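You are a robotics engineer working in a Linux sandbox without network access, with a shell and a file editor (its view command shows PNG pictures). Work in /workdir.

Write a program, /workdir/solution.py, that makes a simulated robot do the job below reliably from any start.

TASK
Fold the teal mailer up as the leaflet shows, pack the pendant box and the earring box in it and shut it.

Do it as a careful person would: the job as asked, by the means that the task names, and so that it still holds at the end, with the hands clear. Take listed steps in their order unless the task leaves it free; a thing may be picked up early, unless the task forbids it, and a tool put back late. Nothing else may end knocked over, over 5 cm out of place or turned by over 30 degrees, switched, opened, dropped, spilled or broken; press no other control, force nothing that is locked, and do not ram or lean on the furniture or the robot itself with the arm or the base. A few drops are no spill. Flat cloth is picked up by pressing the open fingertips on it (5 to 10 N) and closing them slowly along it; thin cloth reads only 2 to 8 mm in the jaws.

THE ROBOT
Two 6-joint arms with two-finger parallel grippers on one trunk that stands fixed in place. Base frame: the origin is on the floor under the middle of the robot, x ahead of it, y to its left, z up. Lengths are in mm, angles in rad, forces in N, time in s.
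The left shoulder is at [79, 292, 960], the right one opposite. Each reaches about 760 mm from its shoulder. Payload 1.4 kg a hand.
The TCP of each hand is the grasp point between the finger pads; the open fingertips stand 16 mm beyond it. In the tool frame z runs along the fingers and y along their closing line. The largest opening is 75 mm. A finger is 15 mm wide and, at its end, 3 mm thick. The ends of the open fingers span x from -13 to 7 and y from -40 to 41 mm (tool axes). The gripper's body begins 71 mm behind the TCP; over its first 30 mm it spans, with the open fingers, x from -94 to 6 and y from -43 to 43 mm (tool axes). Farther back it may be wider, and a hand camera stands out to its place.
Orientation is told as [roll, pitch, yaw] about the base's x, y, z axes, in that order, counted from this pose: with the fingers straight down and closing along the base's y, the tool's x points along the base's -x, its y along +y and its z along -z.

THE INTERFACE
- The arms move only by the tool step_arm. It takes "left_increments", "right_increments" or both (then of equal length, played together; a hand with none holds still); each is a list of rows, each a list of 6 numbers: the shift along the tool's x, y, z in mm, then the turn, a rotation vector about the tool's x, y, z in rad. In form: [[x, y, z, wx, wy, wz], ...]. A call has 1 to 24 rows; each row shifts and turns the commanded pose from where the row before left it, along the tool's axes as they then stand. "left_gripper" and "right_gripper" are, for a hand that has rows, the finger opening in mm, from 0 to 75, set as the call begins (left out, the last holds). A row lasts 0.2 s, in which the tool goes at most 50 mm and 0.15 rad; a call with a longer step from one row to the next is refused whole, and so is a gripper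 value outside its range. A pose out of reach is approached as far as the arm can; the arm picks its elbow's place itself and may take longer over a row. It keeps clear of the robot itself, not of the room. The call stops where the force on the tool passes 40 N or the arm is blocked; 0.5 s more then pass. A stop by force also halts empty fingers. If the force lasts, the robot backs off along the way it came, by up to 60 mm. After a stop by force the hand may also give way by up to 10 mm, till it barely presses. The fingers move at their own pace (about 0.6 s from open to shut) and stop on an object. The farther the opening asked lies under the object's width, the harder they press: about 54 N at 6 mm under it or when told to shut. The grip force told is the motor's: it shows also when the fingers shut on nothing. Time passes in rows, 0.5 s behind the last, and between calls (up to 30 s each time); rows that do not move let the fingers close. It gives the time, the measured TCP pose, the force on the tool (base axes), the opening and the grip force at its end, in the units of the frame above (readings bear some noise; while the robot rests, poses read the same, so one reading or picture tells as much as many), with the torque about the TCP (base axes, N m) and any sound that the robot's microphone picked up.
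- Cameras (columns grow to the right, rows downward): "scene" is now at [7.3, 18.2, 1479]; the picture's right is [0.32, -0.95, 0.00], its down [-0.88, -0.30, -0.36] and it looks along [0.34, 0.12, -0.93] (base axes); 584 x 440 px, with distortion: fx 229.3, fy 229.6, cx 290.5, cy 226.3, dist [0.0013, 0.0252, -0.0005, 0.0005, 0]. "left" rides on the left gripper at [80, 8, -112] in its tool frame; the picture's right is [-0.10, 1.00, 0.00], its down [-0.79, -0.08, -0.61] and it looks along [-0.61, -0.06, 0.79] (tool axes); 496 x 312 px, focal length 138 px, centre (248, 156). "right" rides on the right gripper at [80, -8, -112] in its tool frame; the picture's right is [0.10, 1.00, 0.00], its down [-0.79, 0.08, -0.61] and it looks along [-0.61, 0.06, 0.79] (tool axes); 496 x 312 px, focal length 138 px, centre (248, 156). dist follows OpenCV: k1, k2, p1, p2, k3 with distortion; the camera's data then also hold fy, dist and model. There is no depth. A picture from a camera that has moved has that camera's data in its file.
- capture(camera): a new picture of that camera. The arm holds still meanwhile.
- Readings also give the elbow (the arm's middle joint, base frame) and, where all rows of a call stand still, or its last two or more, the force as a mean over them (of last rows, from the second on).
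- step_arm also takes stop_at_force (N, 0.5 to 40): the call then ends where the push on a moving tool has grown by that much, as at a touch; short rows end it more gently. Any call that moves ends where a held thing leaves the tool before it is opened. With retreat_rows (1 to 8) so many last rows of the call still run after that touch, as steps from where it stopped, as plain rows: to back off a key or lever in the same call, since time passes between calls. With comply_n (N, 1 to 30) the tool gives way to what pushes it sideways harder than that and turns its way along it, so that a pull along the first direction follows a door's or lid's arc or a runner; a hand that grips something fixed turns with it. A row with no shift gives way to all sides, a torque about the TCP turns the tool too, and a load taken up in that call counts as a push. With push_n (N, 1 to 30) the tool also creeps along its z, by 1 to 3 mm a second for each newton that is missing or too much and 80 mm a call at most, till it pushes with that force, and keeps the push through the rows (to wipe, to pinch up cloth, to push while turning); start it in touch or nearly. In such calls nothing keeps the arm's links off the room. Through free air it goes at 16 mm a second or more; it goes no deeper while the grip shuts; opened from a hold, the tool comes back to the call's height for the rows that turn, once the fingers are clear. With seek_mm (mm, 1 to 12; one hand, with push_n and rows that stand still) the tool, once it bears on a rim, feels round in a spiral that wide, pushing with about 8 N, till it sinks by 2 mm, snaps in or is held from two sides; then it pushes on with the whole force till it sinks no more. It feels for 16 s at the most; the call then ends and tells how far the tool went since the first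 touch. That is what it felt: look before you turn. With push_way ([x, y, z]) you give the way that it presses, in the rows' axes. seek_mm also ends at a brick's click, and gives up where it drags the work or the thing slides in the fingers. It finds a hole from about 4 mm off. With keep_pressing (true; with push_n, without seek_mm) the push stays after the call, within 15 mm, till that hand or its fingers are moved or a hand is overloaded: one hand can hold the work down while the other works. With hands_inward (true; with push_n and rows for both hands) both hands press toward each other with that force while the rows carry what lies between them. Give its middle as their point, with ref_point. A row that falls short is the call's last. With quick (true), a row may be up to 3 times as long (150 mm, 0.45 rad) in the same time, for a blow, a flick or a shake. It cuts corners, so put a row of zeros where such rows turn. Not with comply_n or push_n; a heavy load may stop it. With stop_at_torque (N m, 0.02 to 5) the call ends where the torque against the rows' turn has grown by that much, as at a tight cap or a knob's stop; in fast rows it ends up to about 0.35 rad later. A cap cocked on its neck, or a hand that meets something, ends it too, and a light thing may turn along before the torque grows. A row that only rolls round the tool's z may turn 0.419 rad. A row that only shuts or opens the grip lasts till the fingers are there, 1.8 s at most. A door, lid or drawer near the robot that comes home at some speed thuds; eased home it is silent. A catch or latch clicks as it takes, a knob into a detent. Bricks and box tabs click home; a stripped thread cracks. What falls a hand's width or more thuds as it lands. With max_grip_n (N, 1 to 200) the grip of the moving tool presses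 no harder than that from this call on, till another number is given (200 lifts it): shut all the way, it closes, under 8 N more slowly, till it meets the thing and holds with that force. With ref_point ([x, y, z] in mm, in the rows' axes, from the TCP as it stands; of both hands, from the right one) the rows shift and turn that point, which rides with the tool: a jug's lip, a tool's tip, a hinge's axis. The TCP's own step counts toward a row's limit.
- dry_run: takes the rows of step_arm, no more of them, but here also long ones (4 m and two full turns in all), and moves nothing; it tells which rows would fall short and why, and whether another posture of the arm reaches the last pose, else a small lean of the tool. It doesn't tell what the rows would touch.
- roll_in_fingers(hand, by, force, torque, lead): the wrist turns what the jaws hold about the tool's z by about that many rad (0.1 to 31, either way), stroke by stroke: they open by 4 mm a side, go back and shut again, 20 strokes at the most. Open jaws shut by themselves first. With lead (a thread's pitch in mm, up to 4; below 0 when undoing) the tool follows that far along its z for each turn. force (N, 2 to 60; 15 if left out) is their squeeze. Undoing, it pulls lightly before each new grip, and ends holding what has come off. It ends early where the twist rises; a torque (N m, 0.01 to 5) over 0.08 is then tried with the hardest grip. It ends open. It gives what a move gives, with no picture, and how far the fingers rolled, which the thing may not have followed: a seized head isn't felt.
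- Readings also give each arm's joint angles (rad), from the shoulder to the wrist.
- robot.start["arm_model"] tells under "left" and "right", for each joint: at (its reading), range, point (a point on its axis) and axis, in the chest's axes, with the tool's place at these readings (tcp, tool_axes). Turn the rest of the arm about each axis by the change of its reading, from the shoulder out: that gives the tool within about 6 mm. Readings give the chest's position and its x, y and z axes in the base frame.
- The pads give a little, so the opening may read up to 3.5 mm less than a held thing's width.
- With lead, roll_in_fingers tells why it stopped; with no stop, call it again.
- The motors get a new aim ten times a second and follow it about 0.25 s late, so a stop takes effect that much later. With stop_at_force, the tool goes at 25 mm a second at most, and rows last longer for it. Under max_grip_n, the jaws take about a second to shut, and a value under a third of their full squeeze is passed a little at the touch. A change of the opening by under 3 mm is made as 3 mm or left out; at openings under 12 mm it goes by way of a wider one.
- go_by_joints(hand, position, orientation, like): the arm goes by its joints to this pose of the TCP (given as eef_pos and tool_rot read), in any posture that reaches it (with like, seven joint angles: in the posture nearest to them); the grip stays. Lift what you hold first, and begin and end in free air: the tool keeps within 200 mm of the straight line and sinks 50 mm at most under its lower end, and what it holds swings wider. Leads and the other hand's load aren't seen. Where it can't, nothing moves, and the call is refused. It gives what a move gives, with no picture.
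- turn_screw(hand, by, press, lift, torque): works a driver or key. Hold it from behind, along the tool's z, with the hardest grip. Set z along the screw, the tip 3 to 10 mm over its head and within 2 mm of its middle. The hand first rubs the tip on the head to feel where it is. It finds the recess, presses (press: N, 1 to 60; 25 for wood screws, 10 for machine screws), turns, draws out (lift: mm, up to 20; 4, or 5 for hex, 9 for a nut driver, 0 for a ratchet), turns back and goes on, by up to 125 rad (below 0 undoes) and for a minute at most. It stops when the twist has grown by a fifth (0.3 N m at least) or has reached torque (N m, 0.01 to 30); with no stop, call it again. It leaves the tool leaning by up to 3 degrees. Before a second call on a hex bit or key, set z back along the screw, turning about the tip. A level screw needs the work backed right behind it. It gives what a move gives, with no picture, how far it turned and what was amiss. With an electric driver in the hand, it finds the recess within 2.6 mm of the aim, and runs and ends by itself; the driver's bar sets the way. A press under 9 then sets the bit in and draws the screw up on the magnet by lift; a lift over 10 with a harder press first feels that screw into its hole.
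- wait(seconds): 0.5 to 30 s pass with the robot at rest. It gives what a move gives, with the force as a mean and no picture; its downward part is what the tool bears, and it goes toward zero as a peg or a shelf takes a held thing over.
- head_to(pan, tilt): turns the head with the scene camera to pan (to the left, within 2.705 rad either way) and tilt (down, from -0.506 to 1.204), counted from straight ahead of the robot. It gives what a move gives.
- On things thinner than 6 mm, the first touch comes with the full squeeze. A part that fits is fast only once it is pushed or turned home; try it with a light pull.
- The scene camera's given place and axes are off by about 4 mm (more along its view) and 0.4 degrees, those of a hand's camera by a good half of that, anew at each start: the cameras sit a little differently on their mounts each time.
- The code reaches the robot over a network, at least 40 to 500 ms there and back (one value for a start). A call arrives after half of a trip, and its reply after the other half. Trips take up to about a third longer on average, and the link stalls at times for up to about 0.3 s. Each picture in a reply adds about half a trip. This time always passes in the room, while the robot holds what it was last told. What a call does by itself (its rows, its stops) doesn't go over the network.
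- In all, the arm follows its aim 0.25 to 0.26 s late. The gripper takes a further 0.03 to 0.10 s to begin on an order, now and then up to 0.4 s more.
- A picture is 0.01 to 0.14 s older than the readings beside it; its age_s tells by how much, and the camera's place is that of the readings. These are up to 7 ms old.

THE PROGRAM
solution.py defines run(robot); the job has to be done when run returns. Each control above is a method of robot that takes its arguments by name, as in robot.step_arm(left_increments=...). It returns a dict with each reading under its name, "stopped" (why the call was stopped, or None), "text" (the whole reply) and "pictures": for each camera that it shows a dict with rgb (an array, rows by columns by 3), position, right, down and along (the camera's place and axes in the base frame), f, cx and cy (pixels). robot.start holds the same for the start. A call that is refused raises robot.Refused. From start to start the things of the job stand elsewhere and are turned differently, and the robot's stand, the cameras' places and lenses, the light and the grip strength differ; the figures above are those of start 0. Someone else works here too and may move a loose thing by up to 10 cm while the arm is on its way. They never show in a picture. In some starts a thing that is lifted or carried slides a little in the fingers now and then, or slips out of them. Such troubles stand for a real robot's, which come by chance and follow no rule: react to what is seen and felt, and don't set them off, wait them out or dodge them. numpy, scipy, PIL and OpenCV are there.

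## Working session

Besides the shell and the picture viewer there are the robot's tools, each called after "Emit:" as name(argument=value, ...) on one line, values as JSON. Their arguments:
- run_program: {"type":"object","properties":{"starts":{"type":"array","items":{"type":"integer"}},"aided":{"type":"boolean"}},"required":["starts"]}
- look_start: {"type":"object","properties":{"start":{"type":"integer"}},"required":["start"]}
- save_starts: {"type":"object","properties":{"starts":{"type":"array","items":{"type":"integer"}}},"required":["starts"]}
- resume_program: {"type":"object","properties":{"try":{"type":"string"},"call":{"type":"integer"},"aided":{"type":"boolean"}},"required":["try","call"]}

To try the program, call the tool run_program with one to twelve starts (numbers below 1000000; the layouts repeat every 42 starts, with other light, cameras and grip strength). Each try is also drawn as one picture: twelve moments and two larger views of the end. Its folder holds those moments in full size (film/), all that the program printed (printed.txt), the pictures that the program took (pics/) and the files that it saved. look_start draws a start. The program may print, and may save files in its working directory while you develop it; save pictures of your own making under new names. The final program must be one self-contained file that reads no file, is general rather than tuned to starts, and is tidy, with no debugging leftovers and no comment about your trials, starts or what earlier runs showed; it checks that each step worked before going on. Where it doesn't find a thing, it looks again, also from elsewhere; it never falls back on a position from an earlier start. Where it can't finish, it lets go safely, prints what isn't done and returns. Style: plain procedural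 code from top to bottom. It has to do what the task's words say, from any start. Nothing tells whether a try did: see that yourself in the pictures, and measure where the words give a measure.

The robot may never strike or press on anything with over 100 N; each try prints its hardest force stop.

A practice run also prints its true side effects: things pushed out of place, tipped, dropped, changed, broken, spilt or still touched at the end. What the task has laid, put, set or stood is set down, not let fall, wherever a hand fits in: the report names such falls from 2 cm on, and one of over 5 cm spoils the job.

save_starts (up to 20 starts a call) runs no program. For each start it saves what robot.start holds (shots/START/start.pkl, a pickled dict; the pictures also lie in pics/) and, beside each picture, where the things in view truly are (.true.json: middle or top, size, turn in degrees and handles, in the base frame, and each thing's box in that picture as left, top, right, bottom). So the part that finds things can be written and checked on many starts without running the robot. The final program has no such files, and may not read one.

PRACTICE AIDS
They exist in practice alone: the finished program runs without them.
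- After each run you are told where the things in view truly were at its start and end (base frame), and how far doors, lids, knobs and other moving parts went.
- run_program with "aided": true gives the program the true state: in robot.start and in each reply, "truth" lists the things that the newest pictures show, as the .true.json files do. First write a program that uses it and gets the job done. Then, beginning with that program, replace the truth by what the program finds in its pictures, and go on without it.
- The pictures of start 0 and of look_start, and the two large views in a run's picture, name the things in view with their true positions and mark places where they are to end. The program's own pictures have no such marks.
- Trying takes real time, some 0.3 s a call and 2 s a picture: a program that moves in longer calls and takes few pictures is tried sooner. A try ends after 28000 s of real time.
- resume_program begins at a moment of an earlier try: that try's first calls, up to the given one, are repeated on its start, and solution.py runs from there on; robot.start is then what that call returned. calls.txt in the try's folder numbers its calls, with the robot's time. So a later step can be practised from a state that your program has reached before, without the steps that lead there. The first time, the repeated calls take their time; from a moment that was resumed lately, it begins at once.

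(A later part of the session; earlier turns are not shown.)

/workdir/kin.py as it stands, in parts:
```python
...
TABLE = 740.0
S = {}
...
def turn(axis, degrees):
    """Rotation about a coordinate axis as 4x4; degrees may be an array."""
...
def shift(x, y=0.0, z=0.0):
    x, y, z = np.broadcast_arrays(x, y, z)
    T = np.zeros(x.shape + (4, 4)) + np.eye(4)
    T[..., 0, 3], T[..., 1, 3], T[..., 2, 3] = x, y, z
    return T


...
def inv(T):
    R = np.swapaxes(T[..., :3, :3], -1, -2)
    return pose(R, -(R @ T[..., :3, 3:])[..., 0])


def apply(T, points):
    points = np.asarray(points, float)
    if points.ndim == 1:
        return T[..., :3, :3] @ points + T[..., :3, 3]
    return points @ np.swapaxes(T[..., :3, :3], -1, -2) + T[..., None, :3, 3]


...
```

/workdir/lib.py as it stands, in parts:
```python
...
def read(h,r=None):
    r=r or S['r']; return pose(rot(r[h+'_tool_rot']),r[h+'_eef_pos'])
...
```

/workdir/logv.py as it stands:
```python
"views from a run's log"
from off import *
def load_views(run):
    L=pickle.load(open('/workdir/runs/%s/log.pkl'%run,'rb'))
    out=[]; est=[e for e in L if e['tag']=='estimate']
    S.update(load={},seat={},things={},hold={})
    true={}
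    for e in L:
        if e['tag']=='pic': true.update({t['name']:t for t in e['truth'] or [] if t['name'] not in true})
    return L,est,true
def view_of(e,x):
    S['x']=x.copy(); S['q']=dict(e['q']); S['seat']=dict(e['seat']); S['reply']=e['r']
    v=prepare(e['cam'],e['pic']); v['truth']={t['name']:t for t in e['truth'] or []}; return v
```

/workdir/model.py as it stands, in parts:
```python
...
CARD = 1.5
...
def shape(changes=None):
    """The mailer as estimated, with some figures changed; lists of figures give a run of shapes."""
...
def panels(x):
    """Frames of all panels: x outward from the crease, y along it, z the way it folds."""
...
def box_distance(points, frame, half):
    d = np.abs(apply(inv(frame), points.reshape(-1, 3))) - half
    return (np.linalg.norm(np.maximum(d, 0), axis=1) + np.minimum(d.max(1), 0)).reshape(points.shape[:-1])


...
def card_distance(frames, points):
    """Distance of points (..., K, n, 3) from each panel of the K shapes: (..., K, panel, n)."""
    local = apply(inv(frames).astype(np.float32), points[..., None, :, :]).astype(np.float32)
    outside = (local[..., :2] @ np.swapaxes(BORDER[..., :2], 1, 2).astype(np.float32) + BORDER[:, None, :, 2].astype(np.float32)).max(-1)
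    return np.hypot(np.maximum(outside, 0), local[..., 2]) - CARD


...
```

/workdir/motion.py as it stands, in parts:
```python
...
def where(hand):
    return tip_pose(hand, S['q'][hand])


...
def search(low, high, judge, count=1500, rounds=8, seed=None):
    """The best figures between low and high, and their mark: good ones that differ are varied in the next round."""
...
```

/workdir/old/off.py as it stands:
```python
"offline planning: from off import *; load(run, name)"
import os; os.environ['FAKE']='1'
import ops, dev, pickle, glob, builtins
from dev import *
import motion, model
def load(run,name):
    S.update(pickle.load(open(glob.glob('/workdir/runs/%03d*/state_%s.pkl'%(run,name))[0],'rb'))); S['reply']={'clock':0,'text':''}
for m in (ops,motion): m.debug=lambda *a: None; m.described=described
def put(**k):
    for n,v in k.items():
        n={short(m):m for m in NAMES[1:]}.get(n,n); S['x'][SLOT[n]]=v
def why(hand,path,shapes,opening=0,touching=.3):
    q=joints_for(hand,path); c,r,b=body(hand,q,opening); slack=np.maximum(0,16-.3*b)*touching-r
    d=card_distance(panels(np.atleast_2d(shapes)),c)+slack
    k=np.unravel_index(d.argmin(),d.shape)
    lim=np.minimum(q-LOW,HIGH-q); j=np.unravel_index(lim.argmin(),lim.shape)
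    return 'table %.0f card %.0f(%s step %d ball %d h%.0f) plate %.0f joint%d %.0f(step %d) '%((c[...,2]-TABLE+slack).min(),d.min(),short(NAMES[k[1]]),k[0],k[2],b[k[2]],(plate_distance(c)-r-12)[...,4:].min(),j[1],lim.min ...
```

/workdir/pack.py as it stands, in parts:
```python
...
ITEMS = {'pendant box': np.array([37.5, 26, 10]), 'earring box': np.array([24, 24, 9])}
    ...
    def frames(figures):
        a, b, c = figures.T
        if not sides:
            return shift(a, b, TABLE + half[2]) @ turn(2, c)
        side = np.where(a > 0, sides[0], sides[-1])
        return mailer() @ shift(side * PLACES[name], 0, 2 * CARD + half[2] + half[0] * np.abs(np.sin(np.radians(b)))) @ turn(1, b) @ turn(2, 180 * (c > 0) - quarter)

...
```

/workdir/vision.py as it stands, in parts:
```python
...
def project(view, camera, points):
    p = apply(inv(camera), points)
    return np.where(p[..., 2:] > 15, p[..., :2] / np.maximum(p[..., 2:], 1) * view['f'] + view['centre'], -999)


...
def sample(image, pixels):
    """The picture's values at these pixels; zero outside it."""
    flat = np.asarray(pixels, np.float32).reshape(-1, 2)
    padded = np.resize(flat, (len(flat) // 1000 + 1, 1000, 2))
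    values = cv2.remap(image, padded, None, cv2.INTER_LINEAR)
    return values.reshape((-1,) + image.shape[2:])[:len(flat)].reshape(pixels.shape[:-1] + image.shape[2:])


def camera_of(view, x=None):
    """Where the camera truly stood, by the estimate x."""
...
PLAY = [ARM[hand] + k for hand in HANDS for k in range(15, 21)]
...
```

View /workdir/tmp/a.png

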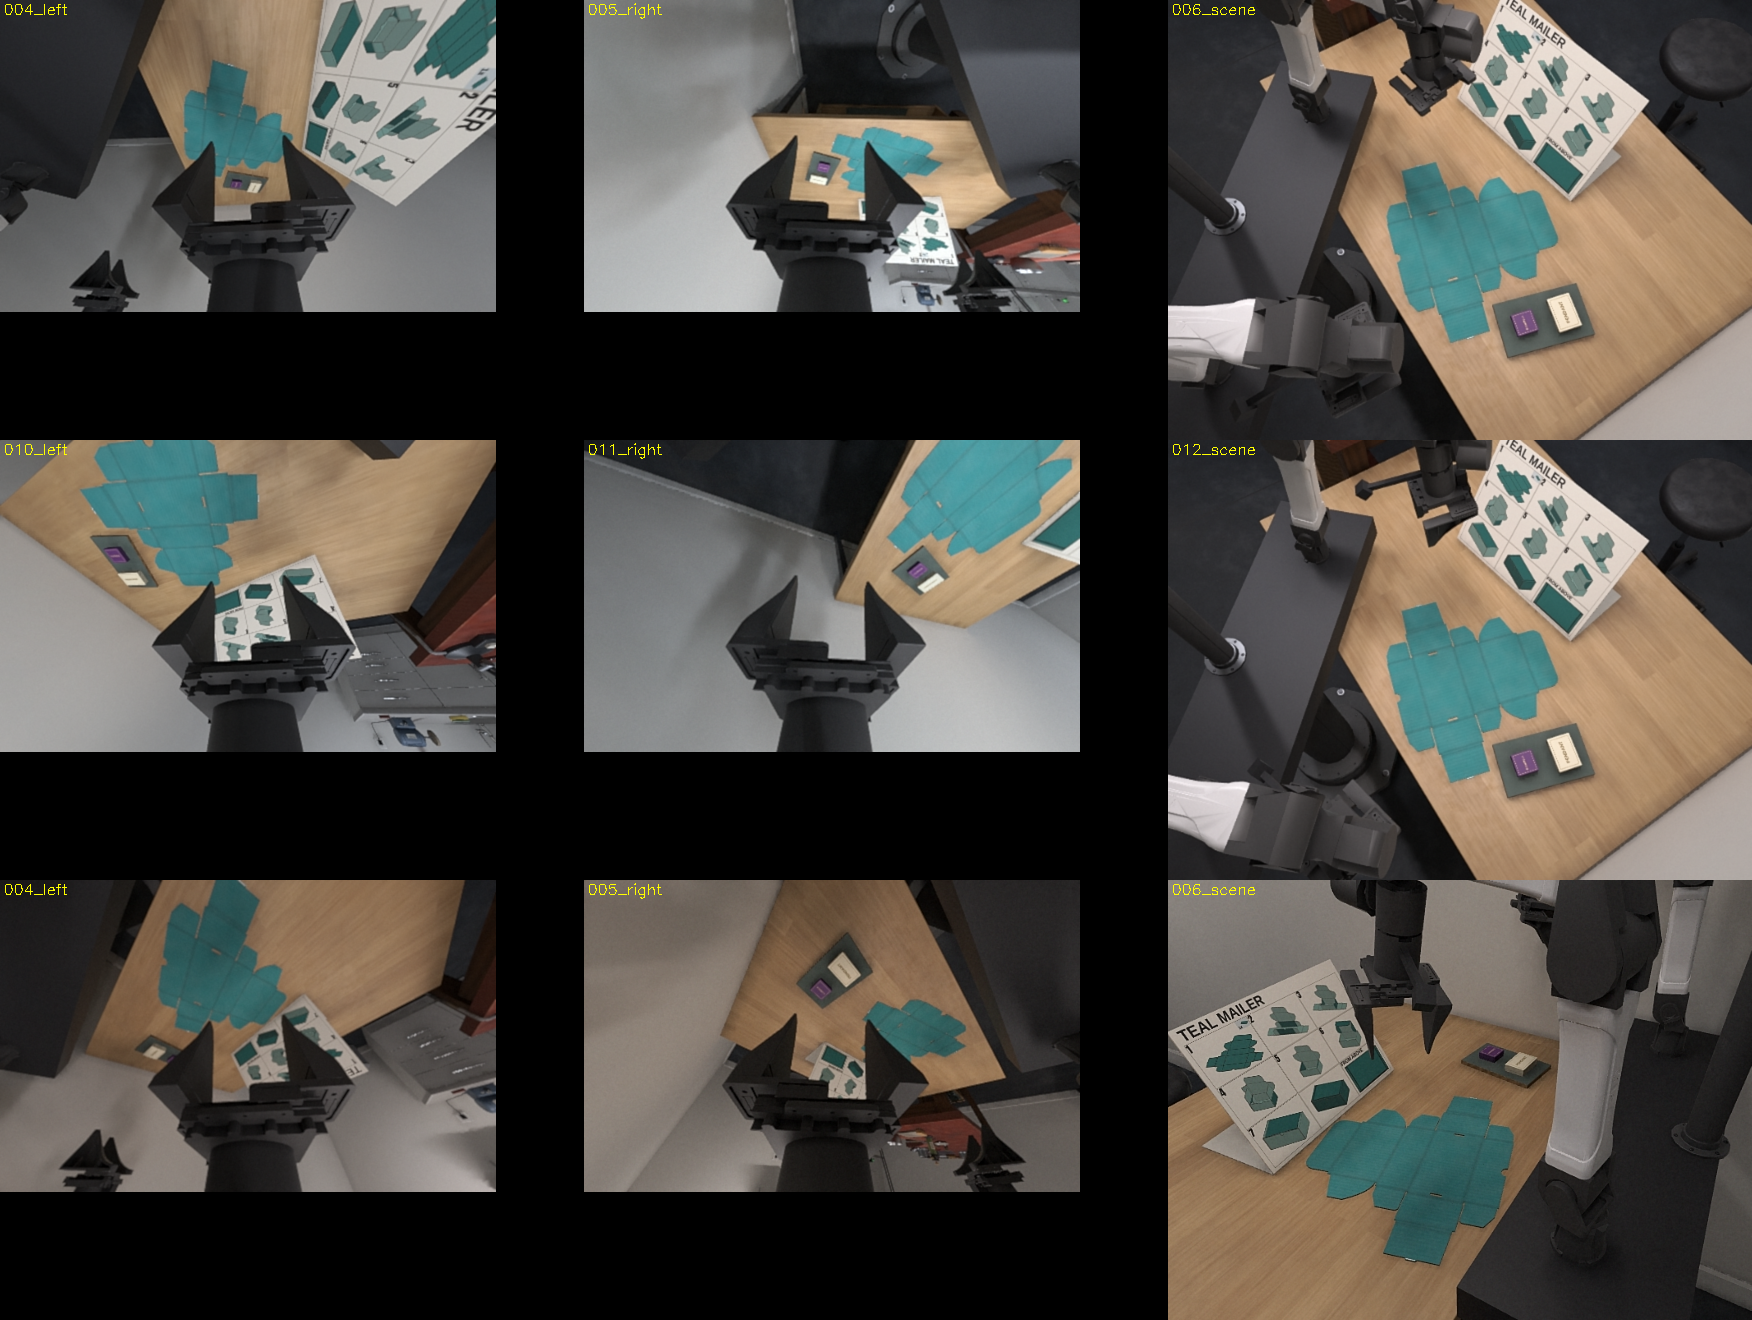

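```bash
cd /workdir && cat > tmp/o2.py <<'E'
import sys; sys.path.insert(0,'/workdir')
from logv import *
ims=[]
for n in (39,1,20,37,4,3,29,22,33,34,2,13):
    L,est,true=load_views('078_start%d'%n)
    pics=[e for e in L if e['tag']=='pic']
    row=[]
    for e in [pics[4],pics[5]]+[e for e in pics[15:] if e['cam']=='right'][:3]:
        v=view_of(e,e['x'] if e not in pics[:6] else est[2]['x']) if 0 else view_of(e,est[2]['x'] if any(e is p for p in pics[:6]) else e['x'])
        c=project(v,camera_of(v),np.array([true['order board']['centre']],float))[0]
        r=40 if len(row)<2 else 80
        im=cv2.getRectSubPix(v['colour'],(2*r,2*r),tuple(map(float,c)))
        row.append(cv2.resize(im,(160,160),interpolation=cv2.INTER_CUBIC).clip(0,255).astype(np.uint8)[...,::-1])
    row+= [row[0]*0]*(5-len(row))
    ims.append(np.hstack(row))
cv2.imwrite('/workdir/tmp/a.png',np.hstack([np.vstack(ims[:6]),np.vstack(ims[6:])]))
E
python3 tmp/o2.py
```

```text
Traceback (most recent call last):
  File "/workdir/tmp/o2.py", line 10, in <module>
    c=project(v,camera_of(v),np.array([true['order board']['centre']],float))[0]
                                       ~~~~^^^^^^^^^^^^^^^
KeyError: 'order board'
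```

View /workdir/tmp/a.png

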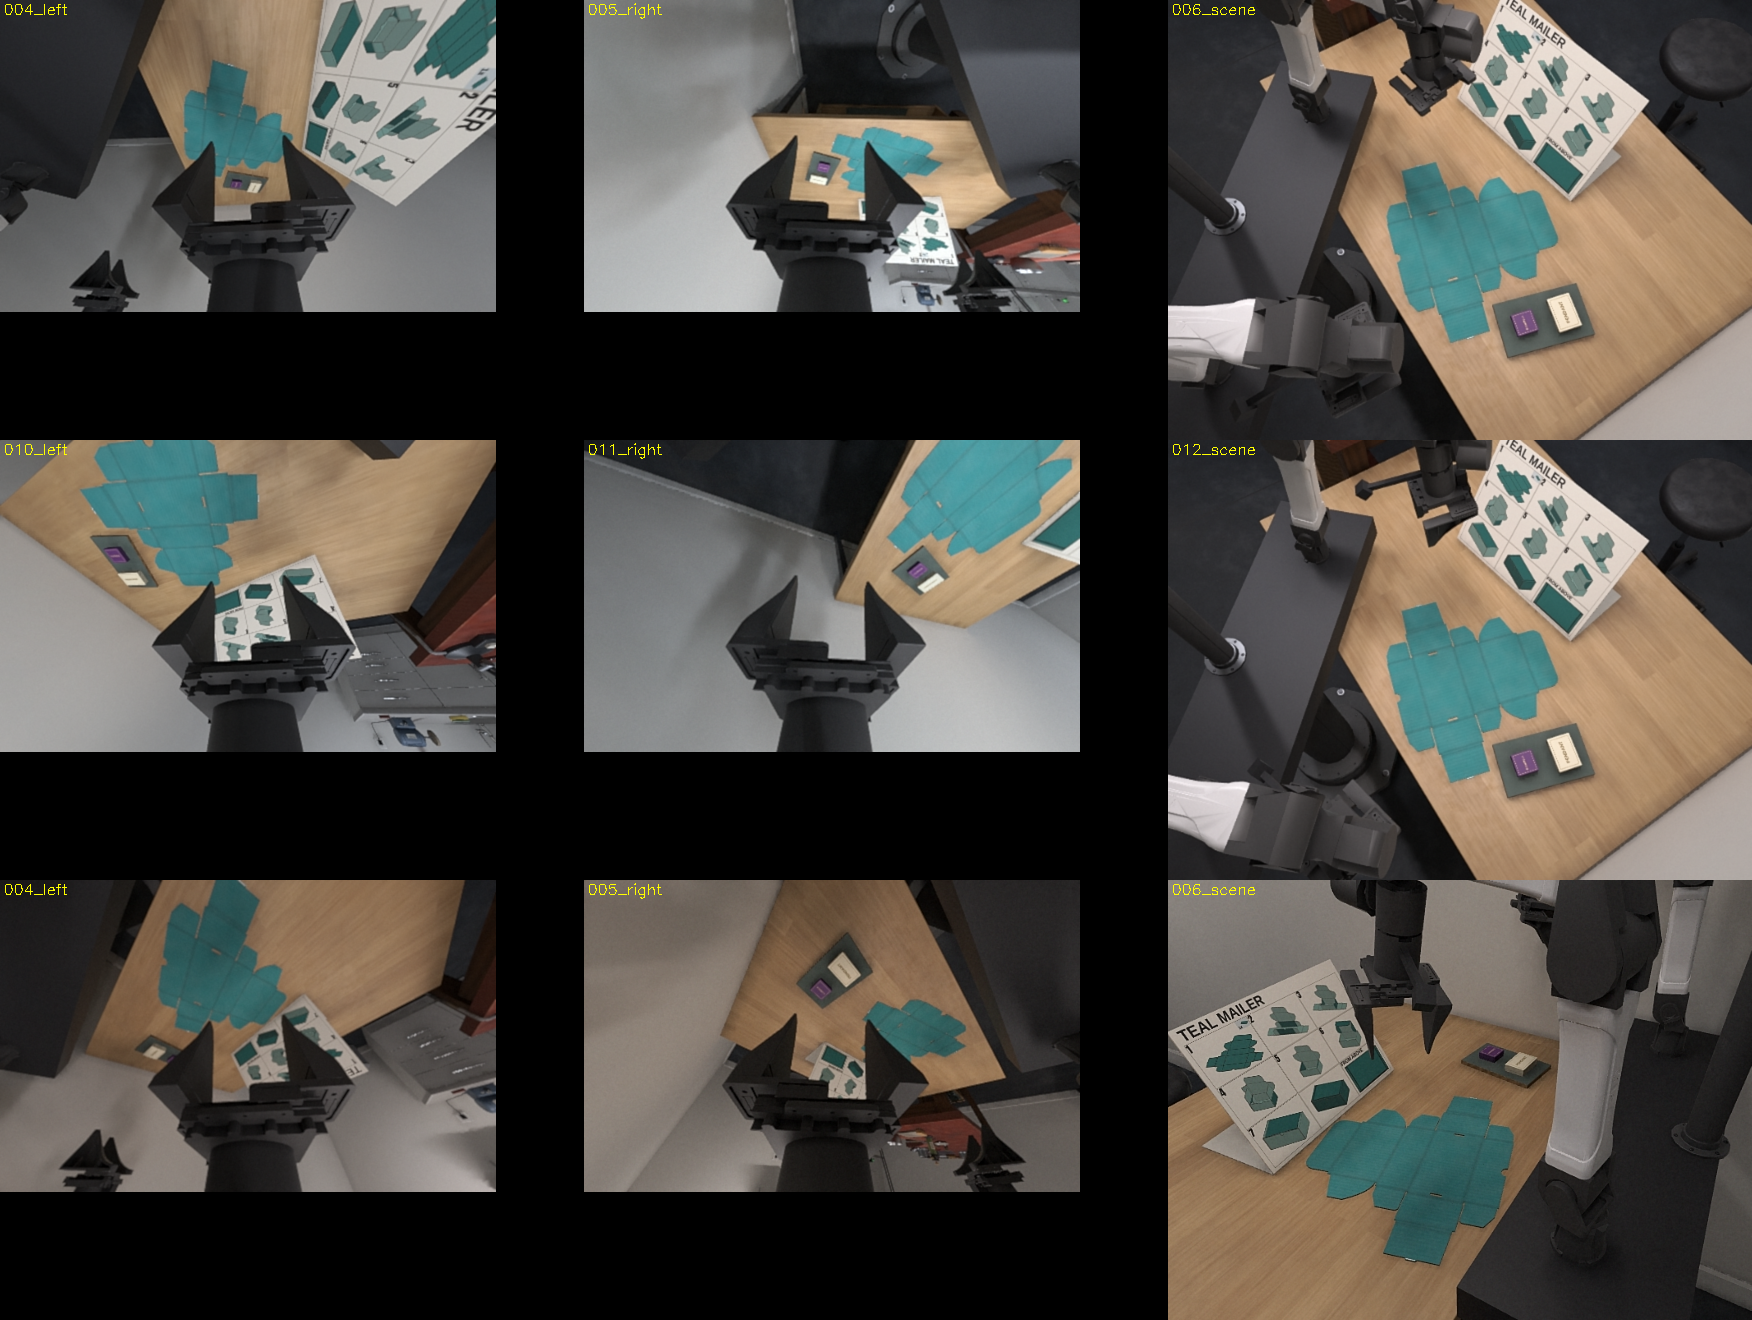

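```bash
cd /workdir && sed -i "s/np.array(\[true\['order board'\]\['centre'\]\],float)/np.mean([[true[k]['centre']] for k in ITEMS],0)/" tmp/o2.py && python3 tmp/o2.py
```

```text
(no output)
```

View /workdir/tmp/a.png

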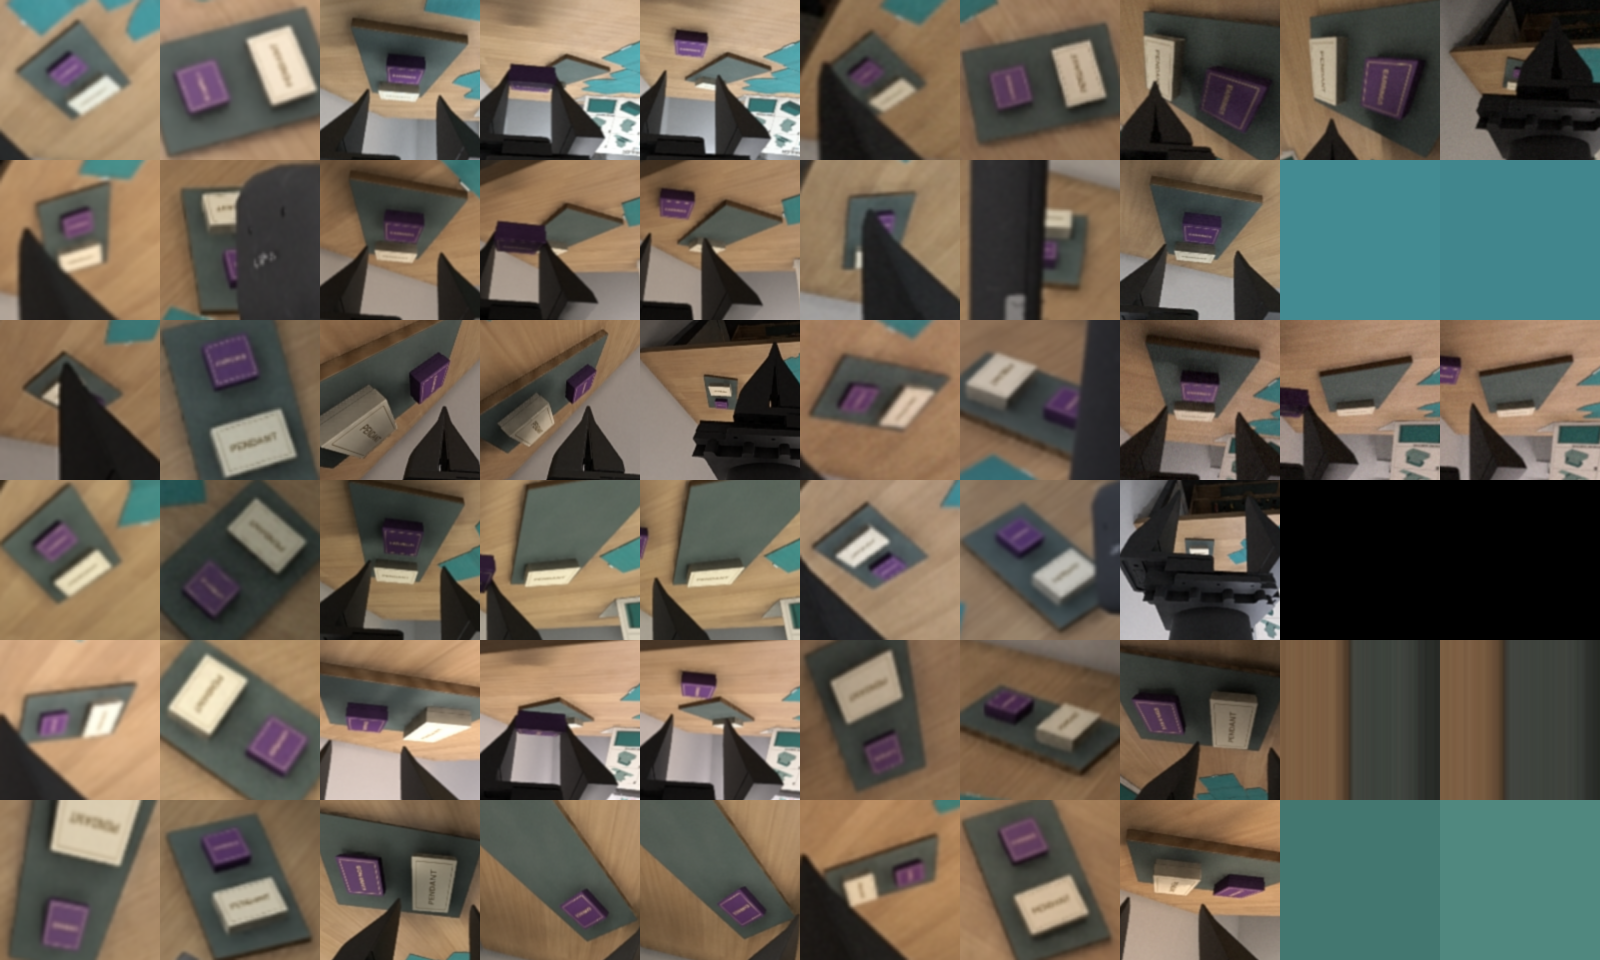

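```bash
cd /workdir && cat > tmp/o3.py <<'E'
import sys; sys.path.insert(0,'/workdir')
from logv import *
R={}
def feat(c): 
    l=np.log(c+6); return np.stack([l[...,0]-l[...,2], l[...,1]-.5*(l[...,0]+l[...,2]), l.mean(-1)],-1)
for n in (39,1,20,37,4,3,29,22,33,34,2,13):
    L,est,true=load_views('078_start%d'%n)
    pics=[e for e in L if e['tag']=='pic']
    for i,e in enumerate(pics):
        if i>=6 and i<15: continue
        v=view_of(e,est[2]['x'] if i<6 else e['x']); cam=camera_of(v)
        f=feat(v['colour'])
        w=(f[...,0]>.3)&(f[...,0]<1.0)&(np.abs(f[...,1])<.1)&(f[...,2]>4)&(v['open']>.9)
        if w.sum()<500: print('little wood',n,i); continue
        wood=np.median(f[w],0); R.setdefault('wood abs',[]).append(wood)
        R.setdefault('wood px',[]).extend(f[w][::500]-wood)
        for name,t in v['truth'].items():
            F=shift(*t.get('centre',(0,0,0)))@turn(2,t.get('yaw',0))
            if name in ITEMS:
                h=ITEMS[name]; pts={name+' top':[(a*h[0],b*h[1],h[2]) for a in(-.5,.5) for b in (-.5,.5)]}
                eye=apply(inv(F),cam[:3,3]); k=np.argmax(np.abs(eye[:2])); p=np.zeros(3); p[k]=np.sign(eye[k])*h[k]
                if np.abs(eye[k])/np.linalg.norm(eye)*v['f']/np.linalg.norm(eye)*18>8: pts[name+' side']=[p]
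            elif name=='order board': pts={'board':[(a*48,b*85,6) for a in(-1,1) for b in (-1,0,1)]}
            elif name=='mailer leaflet':
                F=F@turn(0,54); pts={'leaflet':[(a,b,0) for a in np.linspace(-190,190,9) for b in np.linspace(-140,140,7)]}
            else: continue
            for k,p in pts.items():
                px=project(v,cam,apply(F,np.array(p,float))); o=sample(v['open'],px)>.9
                if o.sum()>=max(1,len(p)/2): R.setdefault(k,[]).append(np.median(sample(f,px)[o],0)-wood)
np.set_printoptions(precision=2)
for k,r in R.items(): print(k,len(r),*np.percentile(r,[3,15,50,85,97],axis=0).T)
E
python3 tmp/o3.py
```

```text
wood abs 204 [0.36 0.41 0.5  0.55 0.62] [0.01 0.02 0.04 0.05 0.06] [4.45 4.73 4.84 4.97 5.11]
wood px 16623 [-0.11 -0.04 -0.    0.04  0.07] [-0.02 -0.01 -0.    0.01  0.02] [-0.44 -0.15 -0.    0.1   0.17]
pendant box top 165 [-0.41 -0.34 -0.3  -0.27 -0.24] [-0.03 -0.01 -0.    0.    0.01] [-0.54  0.07  0.42  0.49  0.57]
earring box top 148 [-0.59 -0.57 -0.52 -0.48 -0.35] [-0.53 -0.49 -0.42 -0.3  -0.12] [-1.03 -0.61 -0.38 -0.26 -0.18]
leaflet 22 [-0.5  -0.42 -0.39 -0.38 -0.36] [-0.03 -0.03 -0.02 -0.02 -0.01] [-0.03  0.03  0.28  0.32  0.36]
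pendant box side 23 [-0.44 -0.39 -0.28 -0.15 -0.02] [-0.08 -0.    0.02  0.08  0.11] [-1.09 -0.9  -0.6  -0.28 -0.16]
earring box side 23 [-0.75 -0.64 -0.57 -0.35 -0.2 ] [-0.54 -0.49 -0.43 -0.32 -0.07] [-1.91 -1.6  -1.36 -1.11 -0.9 ]
board 87 [-0.55 -0.52 -0.5  -0.47 -0.39] [-0.02  0.03  0.04  0.04  0.05] [-0.69 -0.54 -0.4  -0.33 -0.22]
```

```bash
cd /workdir && cp -r /workdir/*.py /workdir/tmp/ 2>/dev/null; mkdir -p old && cp *.py old/ && rm -f tmp/kin.py tmp/model.py tmp/motion.py tmp/vision.py tmp/ops.py tmp/pack.py tmp/dev.py tmp/off.py tmp/logv.py tmp/util.py tmp/solution.py tmp/state.py tmp/fake.py tmp/mont.py
cat > things.py <<'E'
from vision import *


# ---------------------------------------------------------------- seeing the other things

ITEMS = {'pendant box': np.array([37.5, 26, 10]), 'earring box': np.array([24, 24, 9])}
BOARD = np.array([60, 100, 6])
LEAFLET = np.array([210, 164, 60])
SQUARE = np.vstack([np.c_[np.linspace(-0.85, 0.85, 6), -np.ones(6)] @ turn(2, -90 * k)[:2, :2] for k in range(4)])


def likeness(view, kind):
    """How much each pixel looks like this kind of thing, judged against the colour of the table's wood."""
    def bell(value, width):
        return np.exp(-(value / width) ** 2)

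    tone = np.log(view['colour'] + 6) @ np.float32([[1, -0.5, 1 / 3], [0, 1, 1 / 3], [-1, -0.5, 1 / 3]])
    wood = tone[(np.abs(tone - [0.65, 0, 5]) < [0.35, 0.1, 1]).all(2) & (view['open'] > 0.9)]
    warm, green, light = np.moveaxis(tone - (np.median(wood, 0) if len(wood) > 300 else np.float32([0.5, 0.04, 4.85])), 2, 0)
    if kind == 'table':
        return np.maximum(bell(warm, 0.2) * (light > -1), view['teal'])
    if kind == 'board':
        return bell(warm + 0.5, 0.22) * bell(green - 0.03, 0.15) * bell(light + 0.45, 0.5)
    if kind == 'leaflet':
        return np.maximum(bell(warm + 0.39, 0.2) * np.clip(light + 0.7, 0, 1), 0.4 * view['teal'])
    if kind == 'earring box':
        return np.clip(-green / 0.4, 0, 1) * np.minimum(np.exp(light + 0.5), 1)
    return bell(warm + 0.3, 0.2) * np.clip(light + 0.75, 0, 1.1)


def find_face(views, kind, half, frames, low, high, count=3000, rim=SQUARE):
    """The figures, between low and high, of the frame in which a rectangle stands out best in its colour, and by how much."""
    steps = np.array([0.03, 0.1, 0.25, 0.55])[:, None, None] * min(*half[:2], 150) * np.trunc(rim)
    points = np.concatenate([rim * half[:2] - steps, rim * half[:2] + steps]).reshape(-1, 2)
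    points = np.c_[points, 0 * points[:, 0]]
    sights = [(view, camera_of(view), np.dstack([likeness(view, kind), view['open']]).astype(np.float32)) for view in views]

    def judge(figures):
        F = frames(figures)
        marks, total = 0, 0
        for view, camera, image in sights:
            inside, outside = np.split(sample(image, project(view, camera, apply(F, points))), 2, axis=1)
            seen = inside[..., 1] * outside[..., 1]
            weight = (300 / np.linalg.norm(middle - camera[:3, 3])) ** (2 if kind in ITEMS else 0)
            marks, total = marks + weight * ((inside - outside)[..., 0] * seen).mean(1), total + weight
        return marks / total

    middle = frames(np.mean([low, high], 0)[None])[0, :3, 3]
    return search(low, high, judge, count, 10)


def lying_at(figures, height):
    return shift(figures[..., 0], figures[..., 1], TABLE + height) @ turn(2, figures[..., 2])


def find_room(views):
    """Find the table's front edge, the wall at its right end and the leaflet."""
    corner, mark = find_face(views, 'table', [600, 400], lambda f: lying_at(f, 0) @ shift(-600, 400), [0, -800, -125], [950, -50, -5], rim=SQUARE[:12])
    table = lying_at(corner, 0)
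    S['edge'] = np.r_[table[:2, 1], table[:2, 1] @ corner[:2]]
    S['things']['wall'] = table @ shift(300), np.array([300, 2000, 2000])

    def sheets(figures):
        return table @ shift(figures[:, 0], figures[:, 1]) @ turn(2, figures[:, 2]) @ turn(0, 54) @ shift(0, LEAFLET[1])

    place, mark2 = find_face(views, 'leaflet', LEAFLET, sheets, [-1100, 250, -40], [-200, 700, 40])
    S['things']['leaflet'] = sheets(place[None])[0] @ shift(0, 0, 2 - LEAFLET[2]), LEAFLET
    return corner, mark, place, mark2


def find_board(views):
    place, mark = find_face(views, 'board', BOARD, lambda f: lying_at(f, 2 * BOARD[2]), [150, -600, -90], [950, 500, 90], 8000)
    S['things']['board'] = lying_at(place, BOARD[2]), BOARD
    return mark


def support(places):
    """How high above the table a thing rests at these places."""
    points = np.c_[places[:, :2], np.full(len(places), TABLE + 1)]
    return np.maximum(2 * BOARD[2] * (box_distance(points, *S['things']['board']) < 1), 2 * CARD * (card_distance(panels(shape()), points)[0] < 1))


def find_item(views, name, near, reach):
    """Look for an item within reach of a place. Tells whether it was seen."""
    half = ITEMS[name]

    def tops(figures):
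        return lying_at(figures, support(figures) + 2 * half[2] + figures[:, 3])

    place, mark = find_face(views, name, half, tops, [*(near[:2] - reach), -90, -4], [*(near[:2] + reach), 90, 4], int(500 + reach ** 2 / 8))
    if mark > 0.1:
        S['things'][name] = tops(place[None])[0] @ shift(0, 0, -half[2]), half
    return mark
E
cat > tmp/t1.py <<'E'
import sys; sys.path.insert(0,'/workdir')
from logv import *
from things import *
import time
for n in (39,1,20,37,4,3,29,22,33,34,2,13):
    L,est,true=load_views('078_start%d'%n)
    pics=[e for e in L if e['tag']=='pic']
    x=est[2]['x'].copy(); x[PLAY]=0
    V=[view_of(e,x) for e in pics[:6]]
    t0=time.time()
    c,m,p,m2=find_room(V); mb=find_board(V)
    def err(F,t,per): 
        if not t: return None
        return np.r_[F[:3,3]-t['centre'],(np.degrees(np.arctan2(F[1,0],F[0,0]))-t['yaw']+per/2)%per-per/2]
    print(n,'corner',c,'%.2f'%m,'leaf',p,'%.2f'%m2,err(S['things']['leaflet'][0]@shift(0,0,58),true.get('mailer leaflet'),360),'board %.2f'%mb,err(S['things']['board'][0],true.get('order board'),180),end=' ')
    for k in ITEMS:
        m=find_item(V,k,S['things']['board'][0][:3,3],180); print(k[:3],'%.2f'%m,err(S['things'][k][0],true[k],90) if k in S['things'] else None,end=' ')
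    print('%.0fs'%(time.time()-t0))
E
python3 tmp/t1.py
```

```text
39 corner [ 642.5 -397.5  -45.5] 0.35 leaf [-631.4  466.2   10.4] 0.22 [ 1.   6.4 -0.3  0.9] board 0.31 [-54.6  21.5   0.  -89.5] pen 0.40 [  5.7   1.8 -10.9  -0.8] ear 0.39 [-1.4  2.4 -4.   0.1] 2s
1 corner [ 667.8 -434.5  -46.3] 0.35 leaf [-628.9  454.4    9.1] 0.14 [-5.1 -4.2 -0.3 -3.2] board 0.26 [-1.2  1.1  0.   2.2] pen 0.28 [-0.9  5.3 -4.  -1. ] ear 0.32 [-1.7 -2.4 -3.1 -1. ] 2s
20 corner [ 710.7 -538.6  -45.2] 0.38 leaf [-515.3  455.     3.6] 0.22 None board 0.33 [-4.3 -1.4  0.   0.4] pen 0.28 [-4.6 -4.4 -3.6 -4.1] ear 0.18 [-4.1 -0.4 -3.7 -4.1] 2s
37 corner [ 650.3 -335.5  -44.8] 0.43 leaf [-592.1  453.6    0.2] 0.17 None board 0.37 [-5.3 -3.4  0.   2.2] pen 0.37 [-1.5 -7.4 -3.9 -1.6] ear 0.30 [-6.2 -7.3 -3.5 -3.9] 2s
4 corner [ 692.5 -433.4  -44.3] 0.35 leaf [-657.6  465.6   -3.6] 0.14 [-1.3 -0.2 -0.3  0.1] board 0.33 [-3.7  0.8  0.  -2.2] pen 0.36 [-3.5 -0.5 -4.  -1.4] ear 0.31 [-4.4 -0.6 -4.  -8.1] 2s
3 corner [ 182.9 -446.   -89.8] 0.45 leaf [-588.3  455.4    3.1] 0.23 None board 0.34 [-2.2 -3.2  0.  -1.2] pen 0.42 [ 0.3 -4.7 -1.4 -1. ] ear 0.36 [-0.7 -4.2 -3.3 -4.6] 2s
29 corner [ 762.6 -442.   -44.6] 0.45 leaf [-612.3  473.7   15. ] 0.22 None board 0.34 [ 5.2 -0.3  0.  -0.9] pen 0.37 [ 6.4 -0.1 -4.  -0.5] ear 0.31 [ 3.9 -0.1 -4.  -5.9] 2s
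22 corner [ 715.4 -549.8  -45.1] 0.38 leaf [-615.9  463.    -1.8] 0.20 [-1.5 -8.8 -0.3 -2.9] board 0.21 [-6.2 -0.7  0.   0.7] pen 0.17 [ 3.6 -6.2 -2.9 -7. ] ear 0.11 [ 2.1 -4.3 -2.1  1. ] 2s
33 corner [ 623.9 -361.2  -44.8] 0.38 leaf [-599.5  467.7    2.9] 0.17 [13.4 -0.2 -0.3  0.1] board 0.32 [ 3.5  3.4  0.  -2.1] pen 0.44 [ 9.7  2.5 -3.6 -1.7] ear 0.37 [ 5.8  4.6 -3.2 -0.6] 2s
34 corner [ 684.  -367.5  -45.3] 0.37 leaf [-684.2  464.5   -1.6] 0.15 None board 0.30 None pen 0.33 [ 4.5 -2.3 -2.3 -1.5] ear 0.27 [  3.4  -1.8  -4.  -11.7] 2s
2 corner [ 176.5 -452.9  -89.8] 0.37 leaf [-586.7  462.7    4.1] 0.21 None board 0.30 [-2.2 -7.1  0.  -1. ] pen 0.46 [-0.  -7.5 -0.7 -2. ] ear 0.33 [-3.3 -7.2 -2.2  4. ] 2s
13 corner [ 690.5 -424.6  -44.6] 0.43 leaf [-643.   458.4    3. ] 0.18 [15.  -1.6 -0.3  2.3] board 0.34 [-1.4  7.8  0.  -2.2] pen 0.35 [-0.4 11.9 -0.2 -0.3] ear 0.36 [ 0.1  8.7 -2.7 -2.3] 2s
```

```bash
cd /workdir && python3 - <<'E'
import re
s=open('things.py').read()
s=s.replace("""    middle = frames(np.mean([low, high], 0)[None])[0, :3, 3]
    return search(low, high, judge, count, 10)
""","""    middle = frames(np.mean([low, high], 0)[None])[0, :3, 3]
    figures = search(low, high, judge, count, 6)[0]
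    low, high = np.r_[figures[:2] - half[0], low[2:]], np.r_[figures[:2] + half[0], high[2:]]
    return search(low, high, judge, 600, 9, figures)
""").replace("-90], [950, 500, 90]","-100], [950, 500, 100]").replace("-90, -4], [*(near[:2] + reach), 90, 4]","-100, -4], [*(near[:2] + reach), 100, 4]")
open('things.py','w').write(s)
E
cat > tmp/t2.py <<'E'
import sys; sys.path.insert(0,'/workdir')
from logv import *
from things import *
def err(F,t,per): 
    if not t: return None
    return np.r_[F[:3,3]-t['centre'],(np.degrees(np.arctan2(F[1,0],F[0,0]))-t['yaw']+per/2)%per-per/2]
for n in (39,1,20,37,4,3,29,22,33,34,2,13):
    L,est,true=load_views('078_start%d'%n)
    pics=[e for e in L if e['tag']=='pic']
    x=est[2]['x'].copy(); x[PLAY]=0
    V=[view_of(e,x) for e in pics[:6]]
    find_board(V); print(n,err(S['things']['board'][0],true.get('order board'),180))
    for a,b in zip(pics[15::2],pics[16::2]):
        V=[view_of(e,a['x']) for e in (a,b)]
        tip=where('right')[:3,3]
        tr={**V[1]['truth'],**V[0]['truth']}
        for k in ITEMS:
            if k in tr and np.linalg.norm(tr[k]['centre']-tip)<95 and np.linalg.norm(tr[k]['centre']-tip)>25 and tr[k]['centre'][2]<770:
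                o=[]
                for W in (V,V[:1],V[1:]):
                    S['things'].pop(k,0); m=find_item(W,k,np.array(tr[k]['centre'])+[30,-40,0],120); o+=['%.2f'%m,err(S['things'][k][0],tr[k],90) if k in S['things'] else None]
                print('   ',k[:3],'lean %.0f'%np.degrees(np.arccos(-where('right')[2,2])),*o)
E
python3 tmp/t2.py
```

```text
39 [-2.2  3.   0.   1.3]
    ear lean 41 0.45 [ 1.8  4.1  3.6 -2.2] 0.47 [ 1.4  4.3  3.9 -1.2] 0.01 None
    ear lean 41 0.47 [ 0.9  3.9 -1.6  0.1] 0.48 [ 1.3  4.5 -2.1 -0.5] 0.27 [ 0.2  3.5 -1.7 -1.3]
    pen lean 51 0.44 [ 4.   4.5  0.5 -0.7] 0.44 [4.1 4.7 0.1 0.4] 0.43 [ 1.8  2.4  2.  -1. ]
    pen lean 51 0.54 [ 1.2  6.9  2.1 -1.1] 0.54 [ 1.5  7.1  2.4 -0.9] 0.63 [-0.1  3.2  3.1  0.1]
    pen lean 50 0.45 [ 2.5  4.1  3.2 -2. ] 0.45 [ 2.3  4.6  3.2 -0.8] 0.49 [ 1.5  4.1 -3.7 -0.3]
    pen lean 48 0.61 [ 0.8  3.2  2.5 -0.1] 0.63 [-2.7  9.  -0.7 -0. ] 0.28 [-0.1  5.8 -2.7  1.3]
1 [-2.1  3.9  0.  -0.5]
    ear lean 38 0.45 [ 2.8 -2.1  2.6 -0.2] 0.46 [ 1.2 -2.4  3.3  0.6] 0.05 None
    ear lean 38 0.48 [ 2.4 -5.3 -0.7  0.2] 0.49 [-0.6 -5.8  1.5  1.6] 0.02 None
    pen lean 47 0.46 [ 2.8 -1.   3.4  0.2] 0.46 [ 2.7 -0.2  2.5 -0.4] 0.10 [-5.5  5.4  2.7 -1.7]
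    pen lean 46 0.52 [ 1.6 -4.2  3.4  0.2] 0.50 [ 4.7 -0.7  0.1 -2.8] 0.26 [ -5.3  48.   -2.7 -13.5]
    pen lean 39 0.70 [ 0.2 -4.6  2.1 -0. ] 0.71 [ 0.7 -4.8  1.9 -0.9] 0.26 [ -5.5  48.3  -3.2 -15.4]
    ear lean 39 0.33 [ 1.6 -3.2  0.4 -2. ] 0.34 [ 1.7 -3.6 -2.5 -2. ] 0.02 None
20 [-5.7 -2.4  0.   0.8]
    pen lean 62 0.38 [-3.   4.6  2.   0.6] 0.39 [-1.5  1.8  1.1  0.8] 0.07 None
    ear lean 62 0.45 [-2.7  2.9  2.1 -0.1] 0.46 [-2.2  2.4  1.8 -0.9] 0.28 [-3.4 -0.9  2.6  1. ]
    pen lean 62 0.45 [ 0.1  0.4  1.9 -1.3] 0.47 [-2.1  3.4  2.9  0.1] 0.18 [ -4.6 -16.8   3.5  -2.3]
    ear lean 62 0.41 [-8.1  3.8  3.9 -0.4] 0.41 [-2.2  1.3  2.  -2. ] 0.54 [-5.  -1.6  1.7 -3. ]
37 [-4.7 -4.1  0.  -0.7]
    ear lean 26 0.42 [-3.  -3.8 -0.9 -1.1] 0.44 [-3.3 -3.9 -0.9  0.2] 0.02 None
    ear lean 26 0.44 [-4.9 -3.2 -3.7  0. ] 0.47 [-4.8 -3.2 -4.   0. ] 0.02 None
    pen lean 37 0.51 [-3.7 -2.  -0.6 -1.8] 0.53 [-6.4 -0.9  2.1 -1.7] 0.08 None
    pen lean 37 0.54 [-6.5 -2.8 -0.8 -1.2] 0.56 [-5.8 -3.1 -1.9 -1. ] 0.17 [-4.3 -1.2  2.1 -4.2]
4 [-5. -0.  0.  1.]
    ear lean 48 0.46 [-0.5 -0.6  3.9  1.3] 0.46 [ 0.6 -1.3  3.2  0.8] 0.02 None
    ear lean 47 0.46 [-0.2 -2.6 -1.5  0.6] 0.47 [-2.  -3.8 -0.2  0.8] 0.34 [-3.1 -0.8  1.2 -4.4]
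    pen lean 50 0.45 [ 1.3 -0.6  4.  -0.5] 0.47 [ 1.4 -1.4  4.  -1. ] 0.07 None
3 [ 0.1 -0.7  0.  -0.2]
    pen lean 1 0.50 [ 1.4 -0.7  0.1  0.7] 0.51 [ 1.8  0.  -0.5  0.7] 0.07 None
    pen lean 0 0.69 [-0.3  1.5  3.3  0.9] 0.71 [ 0.4  1.3  3.7 -0.1] 0.50 [ 2.7 -0.2 -1.4  1.1]
    ear lean 12 0.46 [-0.3 -0.5 -0.3 -0.4] 0.46 [-0.4 -1.6  1.4 -0.9] 0.31 [ 1.1  4.6  4.  -0.2]
29 [ 4.1  0.   0.  -0.7]
    pen lean 51 0.45 [ 8.   4.6  3.6 -0.3] 0.46 [7.8 4.8 3.6 0.3] 0.47 [ 6.7  0.5 -1.7 -3. ]
    ear lean 51 0.46 [5.8 4.8 2.8 0.4] 0.47 [ 6.   4.4  3.  -0.9] 0.11 [ 6.1 -0.  -4.  -4.5]
    pen lean 51 0.52 [10.9  1.9  1.   0.1] 0.56 [ 7.9  0.2  4.  -2.4] 0.67 [ 5.5  0.5  2.  -1.1]
    ear lean 51 0.54 [ 6.1  0.4  4.  -1.8] 0.54 [ 6.5  0.6  3.6 -2. ] 0.41 [ 5.9 -0.5 -3.6 -1.8]
22 [-2.8 -1.7  0.   1.3]
    ear lean 38 0.43 [ 3.3 -4.6  3.9 -0.8] 0.44 [ 3.4 -4.5  3.6  0.1] 0.02 None
    ear lean 39 0.51 [-2.8 -4.9 -2.4  1.1] 0.51 [-3.6 -3.8 -3.1  1.3] 0.50 [-6.3 -1.3  1.8 -0.3]
    pen lean 41 0.46 [-1.  -4.5  3.8 -0.8] 0.45 [ 2.2 -7.3 -0.  -2.3] 0.17 [-11.7 -12.2  -4.   -4.7]
    pen lean 40 0.51 [-4.2 -1.7  1.3 -1.4] 0.51 [-4.4 -1.9  0.7 -2.6] 0.26 [  0.8 -16.5  -4.    5. ]
    pen lean 26 0.68 [-7.  -2.2  1.7 -0.2] 0.67 [-6.1 -2.7 -0.7 -0.2] 0.27 [ -9.7 -13.4   3.6   1.2]
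    pen lean 26 0.72 [-2.4 -6.6  0.5  0.2] 0.73 [-2.1 -6.1  0.1  1.1] 0.59 [-7.  -1.7  3.9  0.5]
33 [ 4.7  2.4  0.  -0.2]
    ear lean 37 0.42 [ 4.6 -2.4  3.7  1.5] 0.43 [ 5.7 -1.1  2.6 -1.8] 0.21 [-0.8 13.8 -4.  -9.4]
    ear lean 37 0.46 [11.   0.1 -0.3 -2.5] 0.48 [ 7.5 -1.6  2.1 -1.4] 0.02 None
34 None
2 [ 1.  -6.6  0.   1.5]
    pen lean 16 0.63 [ 2.5 -0.6 -0.4  0.8] 0.64 [ 2.6 -1.5  0.1  0.6] 0.39 [ 5.8 -4.8 -1.6 -0.9]
    pen lean 15 0.68 [ 1.3 -3.5  3.6  2.1] 0.69 [ 0.9 -3.1  4.   1. ] 0.44 [ 6.8 -6.9 -1.3 -0. ]
    ear lean 1 0.58 [2.7 0.2 3.8 2. ] 0.59 [3.1 0.4 3.8 1. ] 0.34 [2.2 3.3 3.7 1.8]
13 [-1.5  9.   0.   1.7]
    pen lean 50 0.46 [ 9.2  9.7  3.2 -0.4] 0.49 [ 3.7  8.8  4.  -1.4] 0.23 [-0.   8.3  0.8 -1.7]
    pen lean 46 0.65 [-3.3  6.6 -0.6  1.5] 0.65 [-3.5  7.3 -0.6  1.9] 0.07 None
    ear lean 50 0.47 [-7.1  3.9  4.   2.2] 0.48 [-5.9  4.4  3.4  2.4] 0.10 None
    ear lean 46 0.46 [-3.3  9.4 -0.6  2.6] 0.46 [-1.8  5.8  1.2  3.5] 0.15 [-4.  11.8 -1.3  4.7]
```

```bash
cd /workdir && for n in 39 1 20 29 37 22 4 33 34; do echo "-- $n"; grep -A4 -B1 ' drag .*box \[' runs/078_start$n/out.txt | grep -v 'look' | sed -e "s/'order board': ([^)]*)//" | cut -c1-210 | head -7; done
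```

```text
-- 39
 112.4 truth {'pendant box': ([714.0, -33.0, 762.0], 119.0, 0), 'earring box': ([645.0, -214.0, 749.0], 138.0, 0), } [714. -33. 762.]
 119.5 drag pendant box [712.7 -32.4 773.1] [713.6 -33.1 774.8] [-1.2, -0.6, 8.8]
 123.8    got [577.8 -67.1 754.9] [590.4 -61.  774.8] [3.2, 0.6, 1.6]
 127.4 truth {'pendant box': ([638.0, -69.0, 762.0], 116.0, 180), 'earring box': ([645.0, -214.0, 749.0], 138.0, 0), } [590.8 -60.8 762. ]
 127.4 grip pendant box -4.4 [  3.2  24.  -50.    9.5  -0.4]
 127.4 place 15.0 [432.2  50.4 754.8]
-- 1
  87.0 truth {'pendant box': ([717.0, -149.0, 762.0], 91.0, 0), 'earring box': ([601.0, -269.0, 749.0], 102.0, 0), } [ 717. -149.  762.]
  92.4 drag pendant box [ 715.5 -147.5  773.7] [ 716.6 -149.   774.5] [-3.2, -0.6, 7.3]
  96.7    got [ 575.2 -181.1  755.5] [ 592.7 -177.4  774.5] [3.8, 0.3, 1.5]
  99.8 truth {'pendant box': ([634.0, -157.0, 762.0], 94.0, 180), 'earring box': ([601.0, -269.0, 749.0], 102.0, 0), } [ 593.1 -177.4  762. ]
  99.8 grip pendant box 5.1 [  3.7 -23.2  39.3   0.    0.7]
  99.8 place 15.3 [399.8   3.7 756.8]
-- 20
  80.9 truth {'pendant box': ([691.0, -254.0, 762.0], -58.0, 0), 'earring box': ([769.0, -211.0, 761.0], -58.0, 0), } [ 769. -211.  761.]
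  88.9 drag earring box [ 762.7 -215.2  770.8] [ 764.7 -214.1  774.5] [-0.7, -0.9, 7.8]
  91.5    got [ 707.3 -193.   755.6] [ 719.6 -196.4  774.5] [3.9, 0.4, 1.2]
  95.5 truth {'pendant box': ([683.0, -256.0, 762.0], -54.0, 0), 'earring box': ([766.0, -210.0, 761.0], -57.0, 0), } [ 723.8 -193.3  761. ]
  95.5 grip earring box -214.6 [ 3.4 11.2 50.   6.6  1. ]
 102.3 truth {'pendant box': ([683.0, -256.0, 762.0], -54.0, 0), 'earring box': ([766.0, -210.0, 761.0], -57.0, 0)} [ 766. -210.  761.]
-- 29
  70.8 truth {'pendant box': ([745.0, -151.0, 762.0], 116.0, 0), 'earring box': ([662.0, -186.0, 761.0], 116.0, 0), } [ 745. -151.  762.]
  75.6 drag pendant box [ 745.2 -148.9  774.9] [ 745.1 -150.9  774.3] [0.3, -0.1, 8.8]
  77.8    got [ 688.7 -129.8  758.2] [ 699.9 -129.2  774.3] [2.5, 0.4, 3.0]
  80.7 truth {'pendant box': ([744.0, -151.0, 762.0], 116.0, 0), 'earring box': ([662.0, -186.0, 761.0], 116.0, 0), } [ 699.8 -129.4  762. ]
  80.7 grip pendant box -768.8 [ 3.7  0.2 -1.   0.1  0. ]
  84.7 truth {'pendant box': ([744.0, -151.0, 762.0], 116.0, 0), 'earring box': ([662.0, -186.0, 761.0], 116.0, 0)} [ 744. -151.  762.]
-- 37
  95.6 truth {'pendant box': ([635.0, -24.0, 762.0], 120.0, 0), 'earring box': ([623.0, -178.0, 749.0], 100.0, 0), } [635. -24. 762.]
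 100.9 drag pendant box [631.6 -26.5 768.8] [635.  -23.8 773.8] [-0.3, -1.4, 8.2]
 105.0    got [516.2 -62.7 769.2] [519.5 -57.3 773.8] [4.7, 1.5, 3.5]
 108.3 truth {'pendant box': ([523.0, -61.0, 762.0], 119.0, 0), 'earring box': ([623.0, -178.0, 749.0], 100.0, 0), } [519.5 -57.5 762. ]
 108.3 grip pendant box 9.3 [ 0.8 -0.1 -1.  -5.9  0. ]
 114.2 truth {'pendant box': ([523.0, -61.0, 762.0], 119.0, 0), 'earring box': ([623.0, -178.0, 749.0], 100.0, 0)} [523. -61. 762.]
-- 22
  92.8 truth {'pendant box': ([726.0, -259.0, 762.0], 72.0, 0), 'earring box': ([368.0, 42.0, 752.0], -146.0, 0), } [ 726. -259.  762.]
  97.3 drag pendant box [ 722.5 -261.4  769.9] [ 726.  -259.3  773.8] [1.9, 1.0, 5.9]
 101.3    got [ 597.9 -245.1  769.9] [ 602.3 -245.6  773.8] [4.3, -1.1, 3.6]
 104.2 truth {'pendant box': ([606.0, -248.0, 762.0], 72.0, 0), 'earring box': ([368.0, 42.0, 752.0], -146.0, 0), } [ 602.3 -245.4  762. ]
 104.2 grip pendant box 11.3 [ 2.2  0.  25.7  3.3  0. ]
 104.2 place 16.6 [405.8 -24.3 753. ]
-- 4
-- 33
-- 34
```

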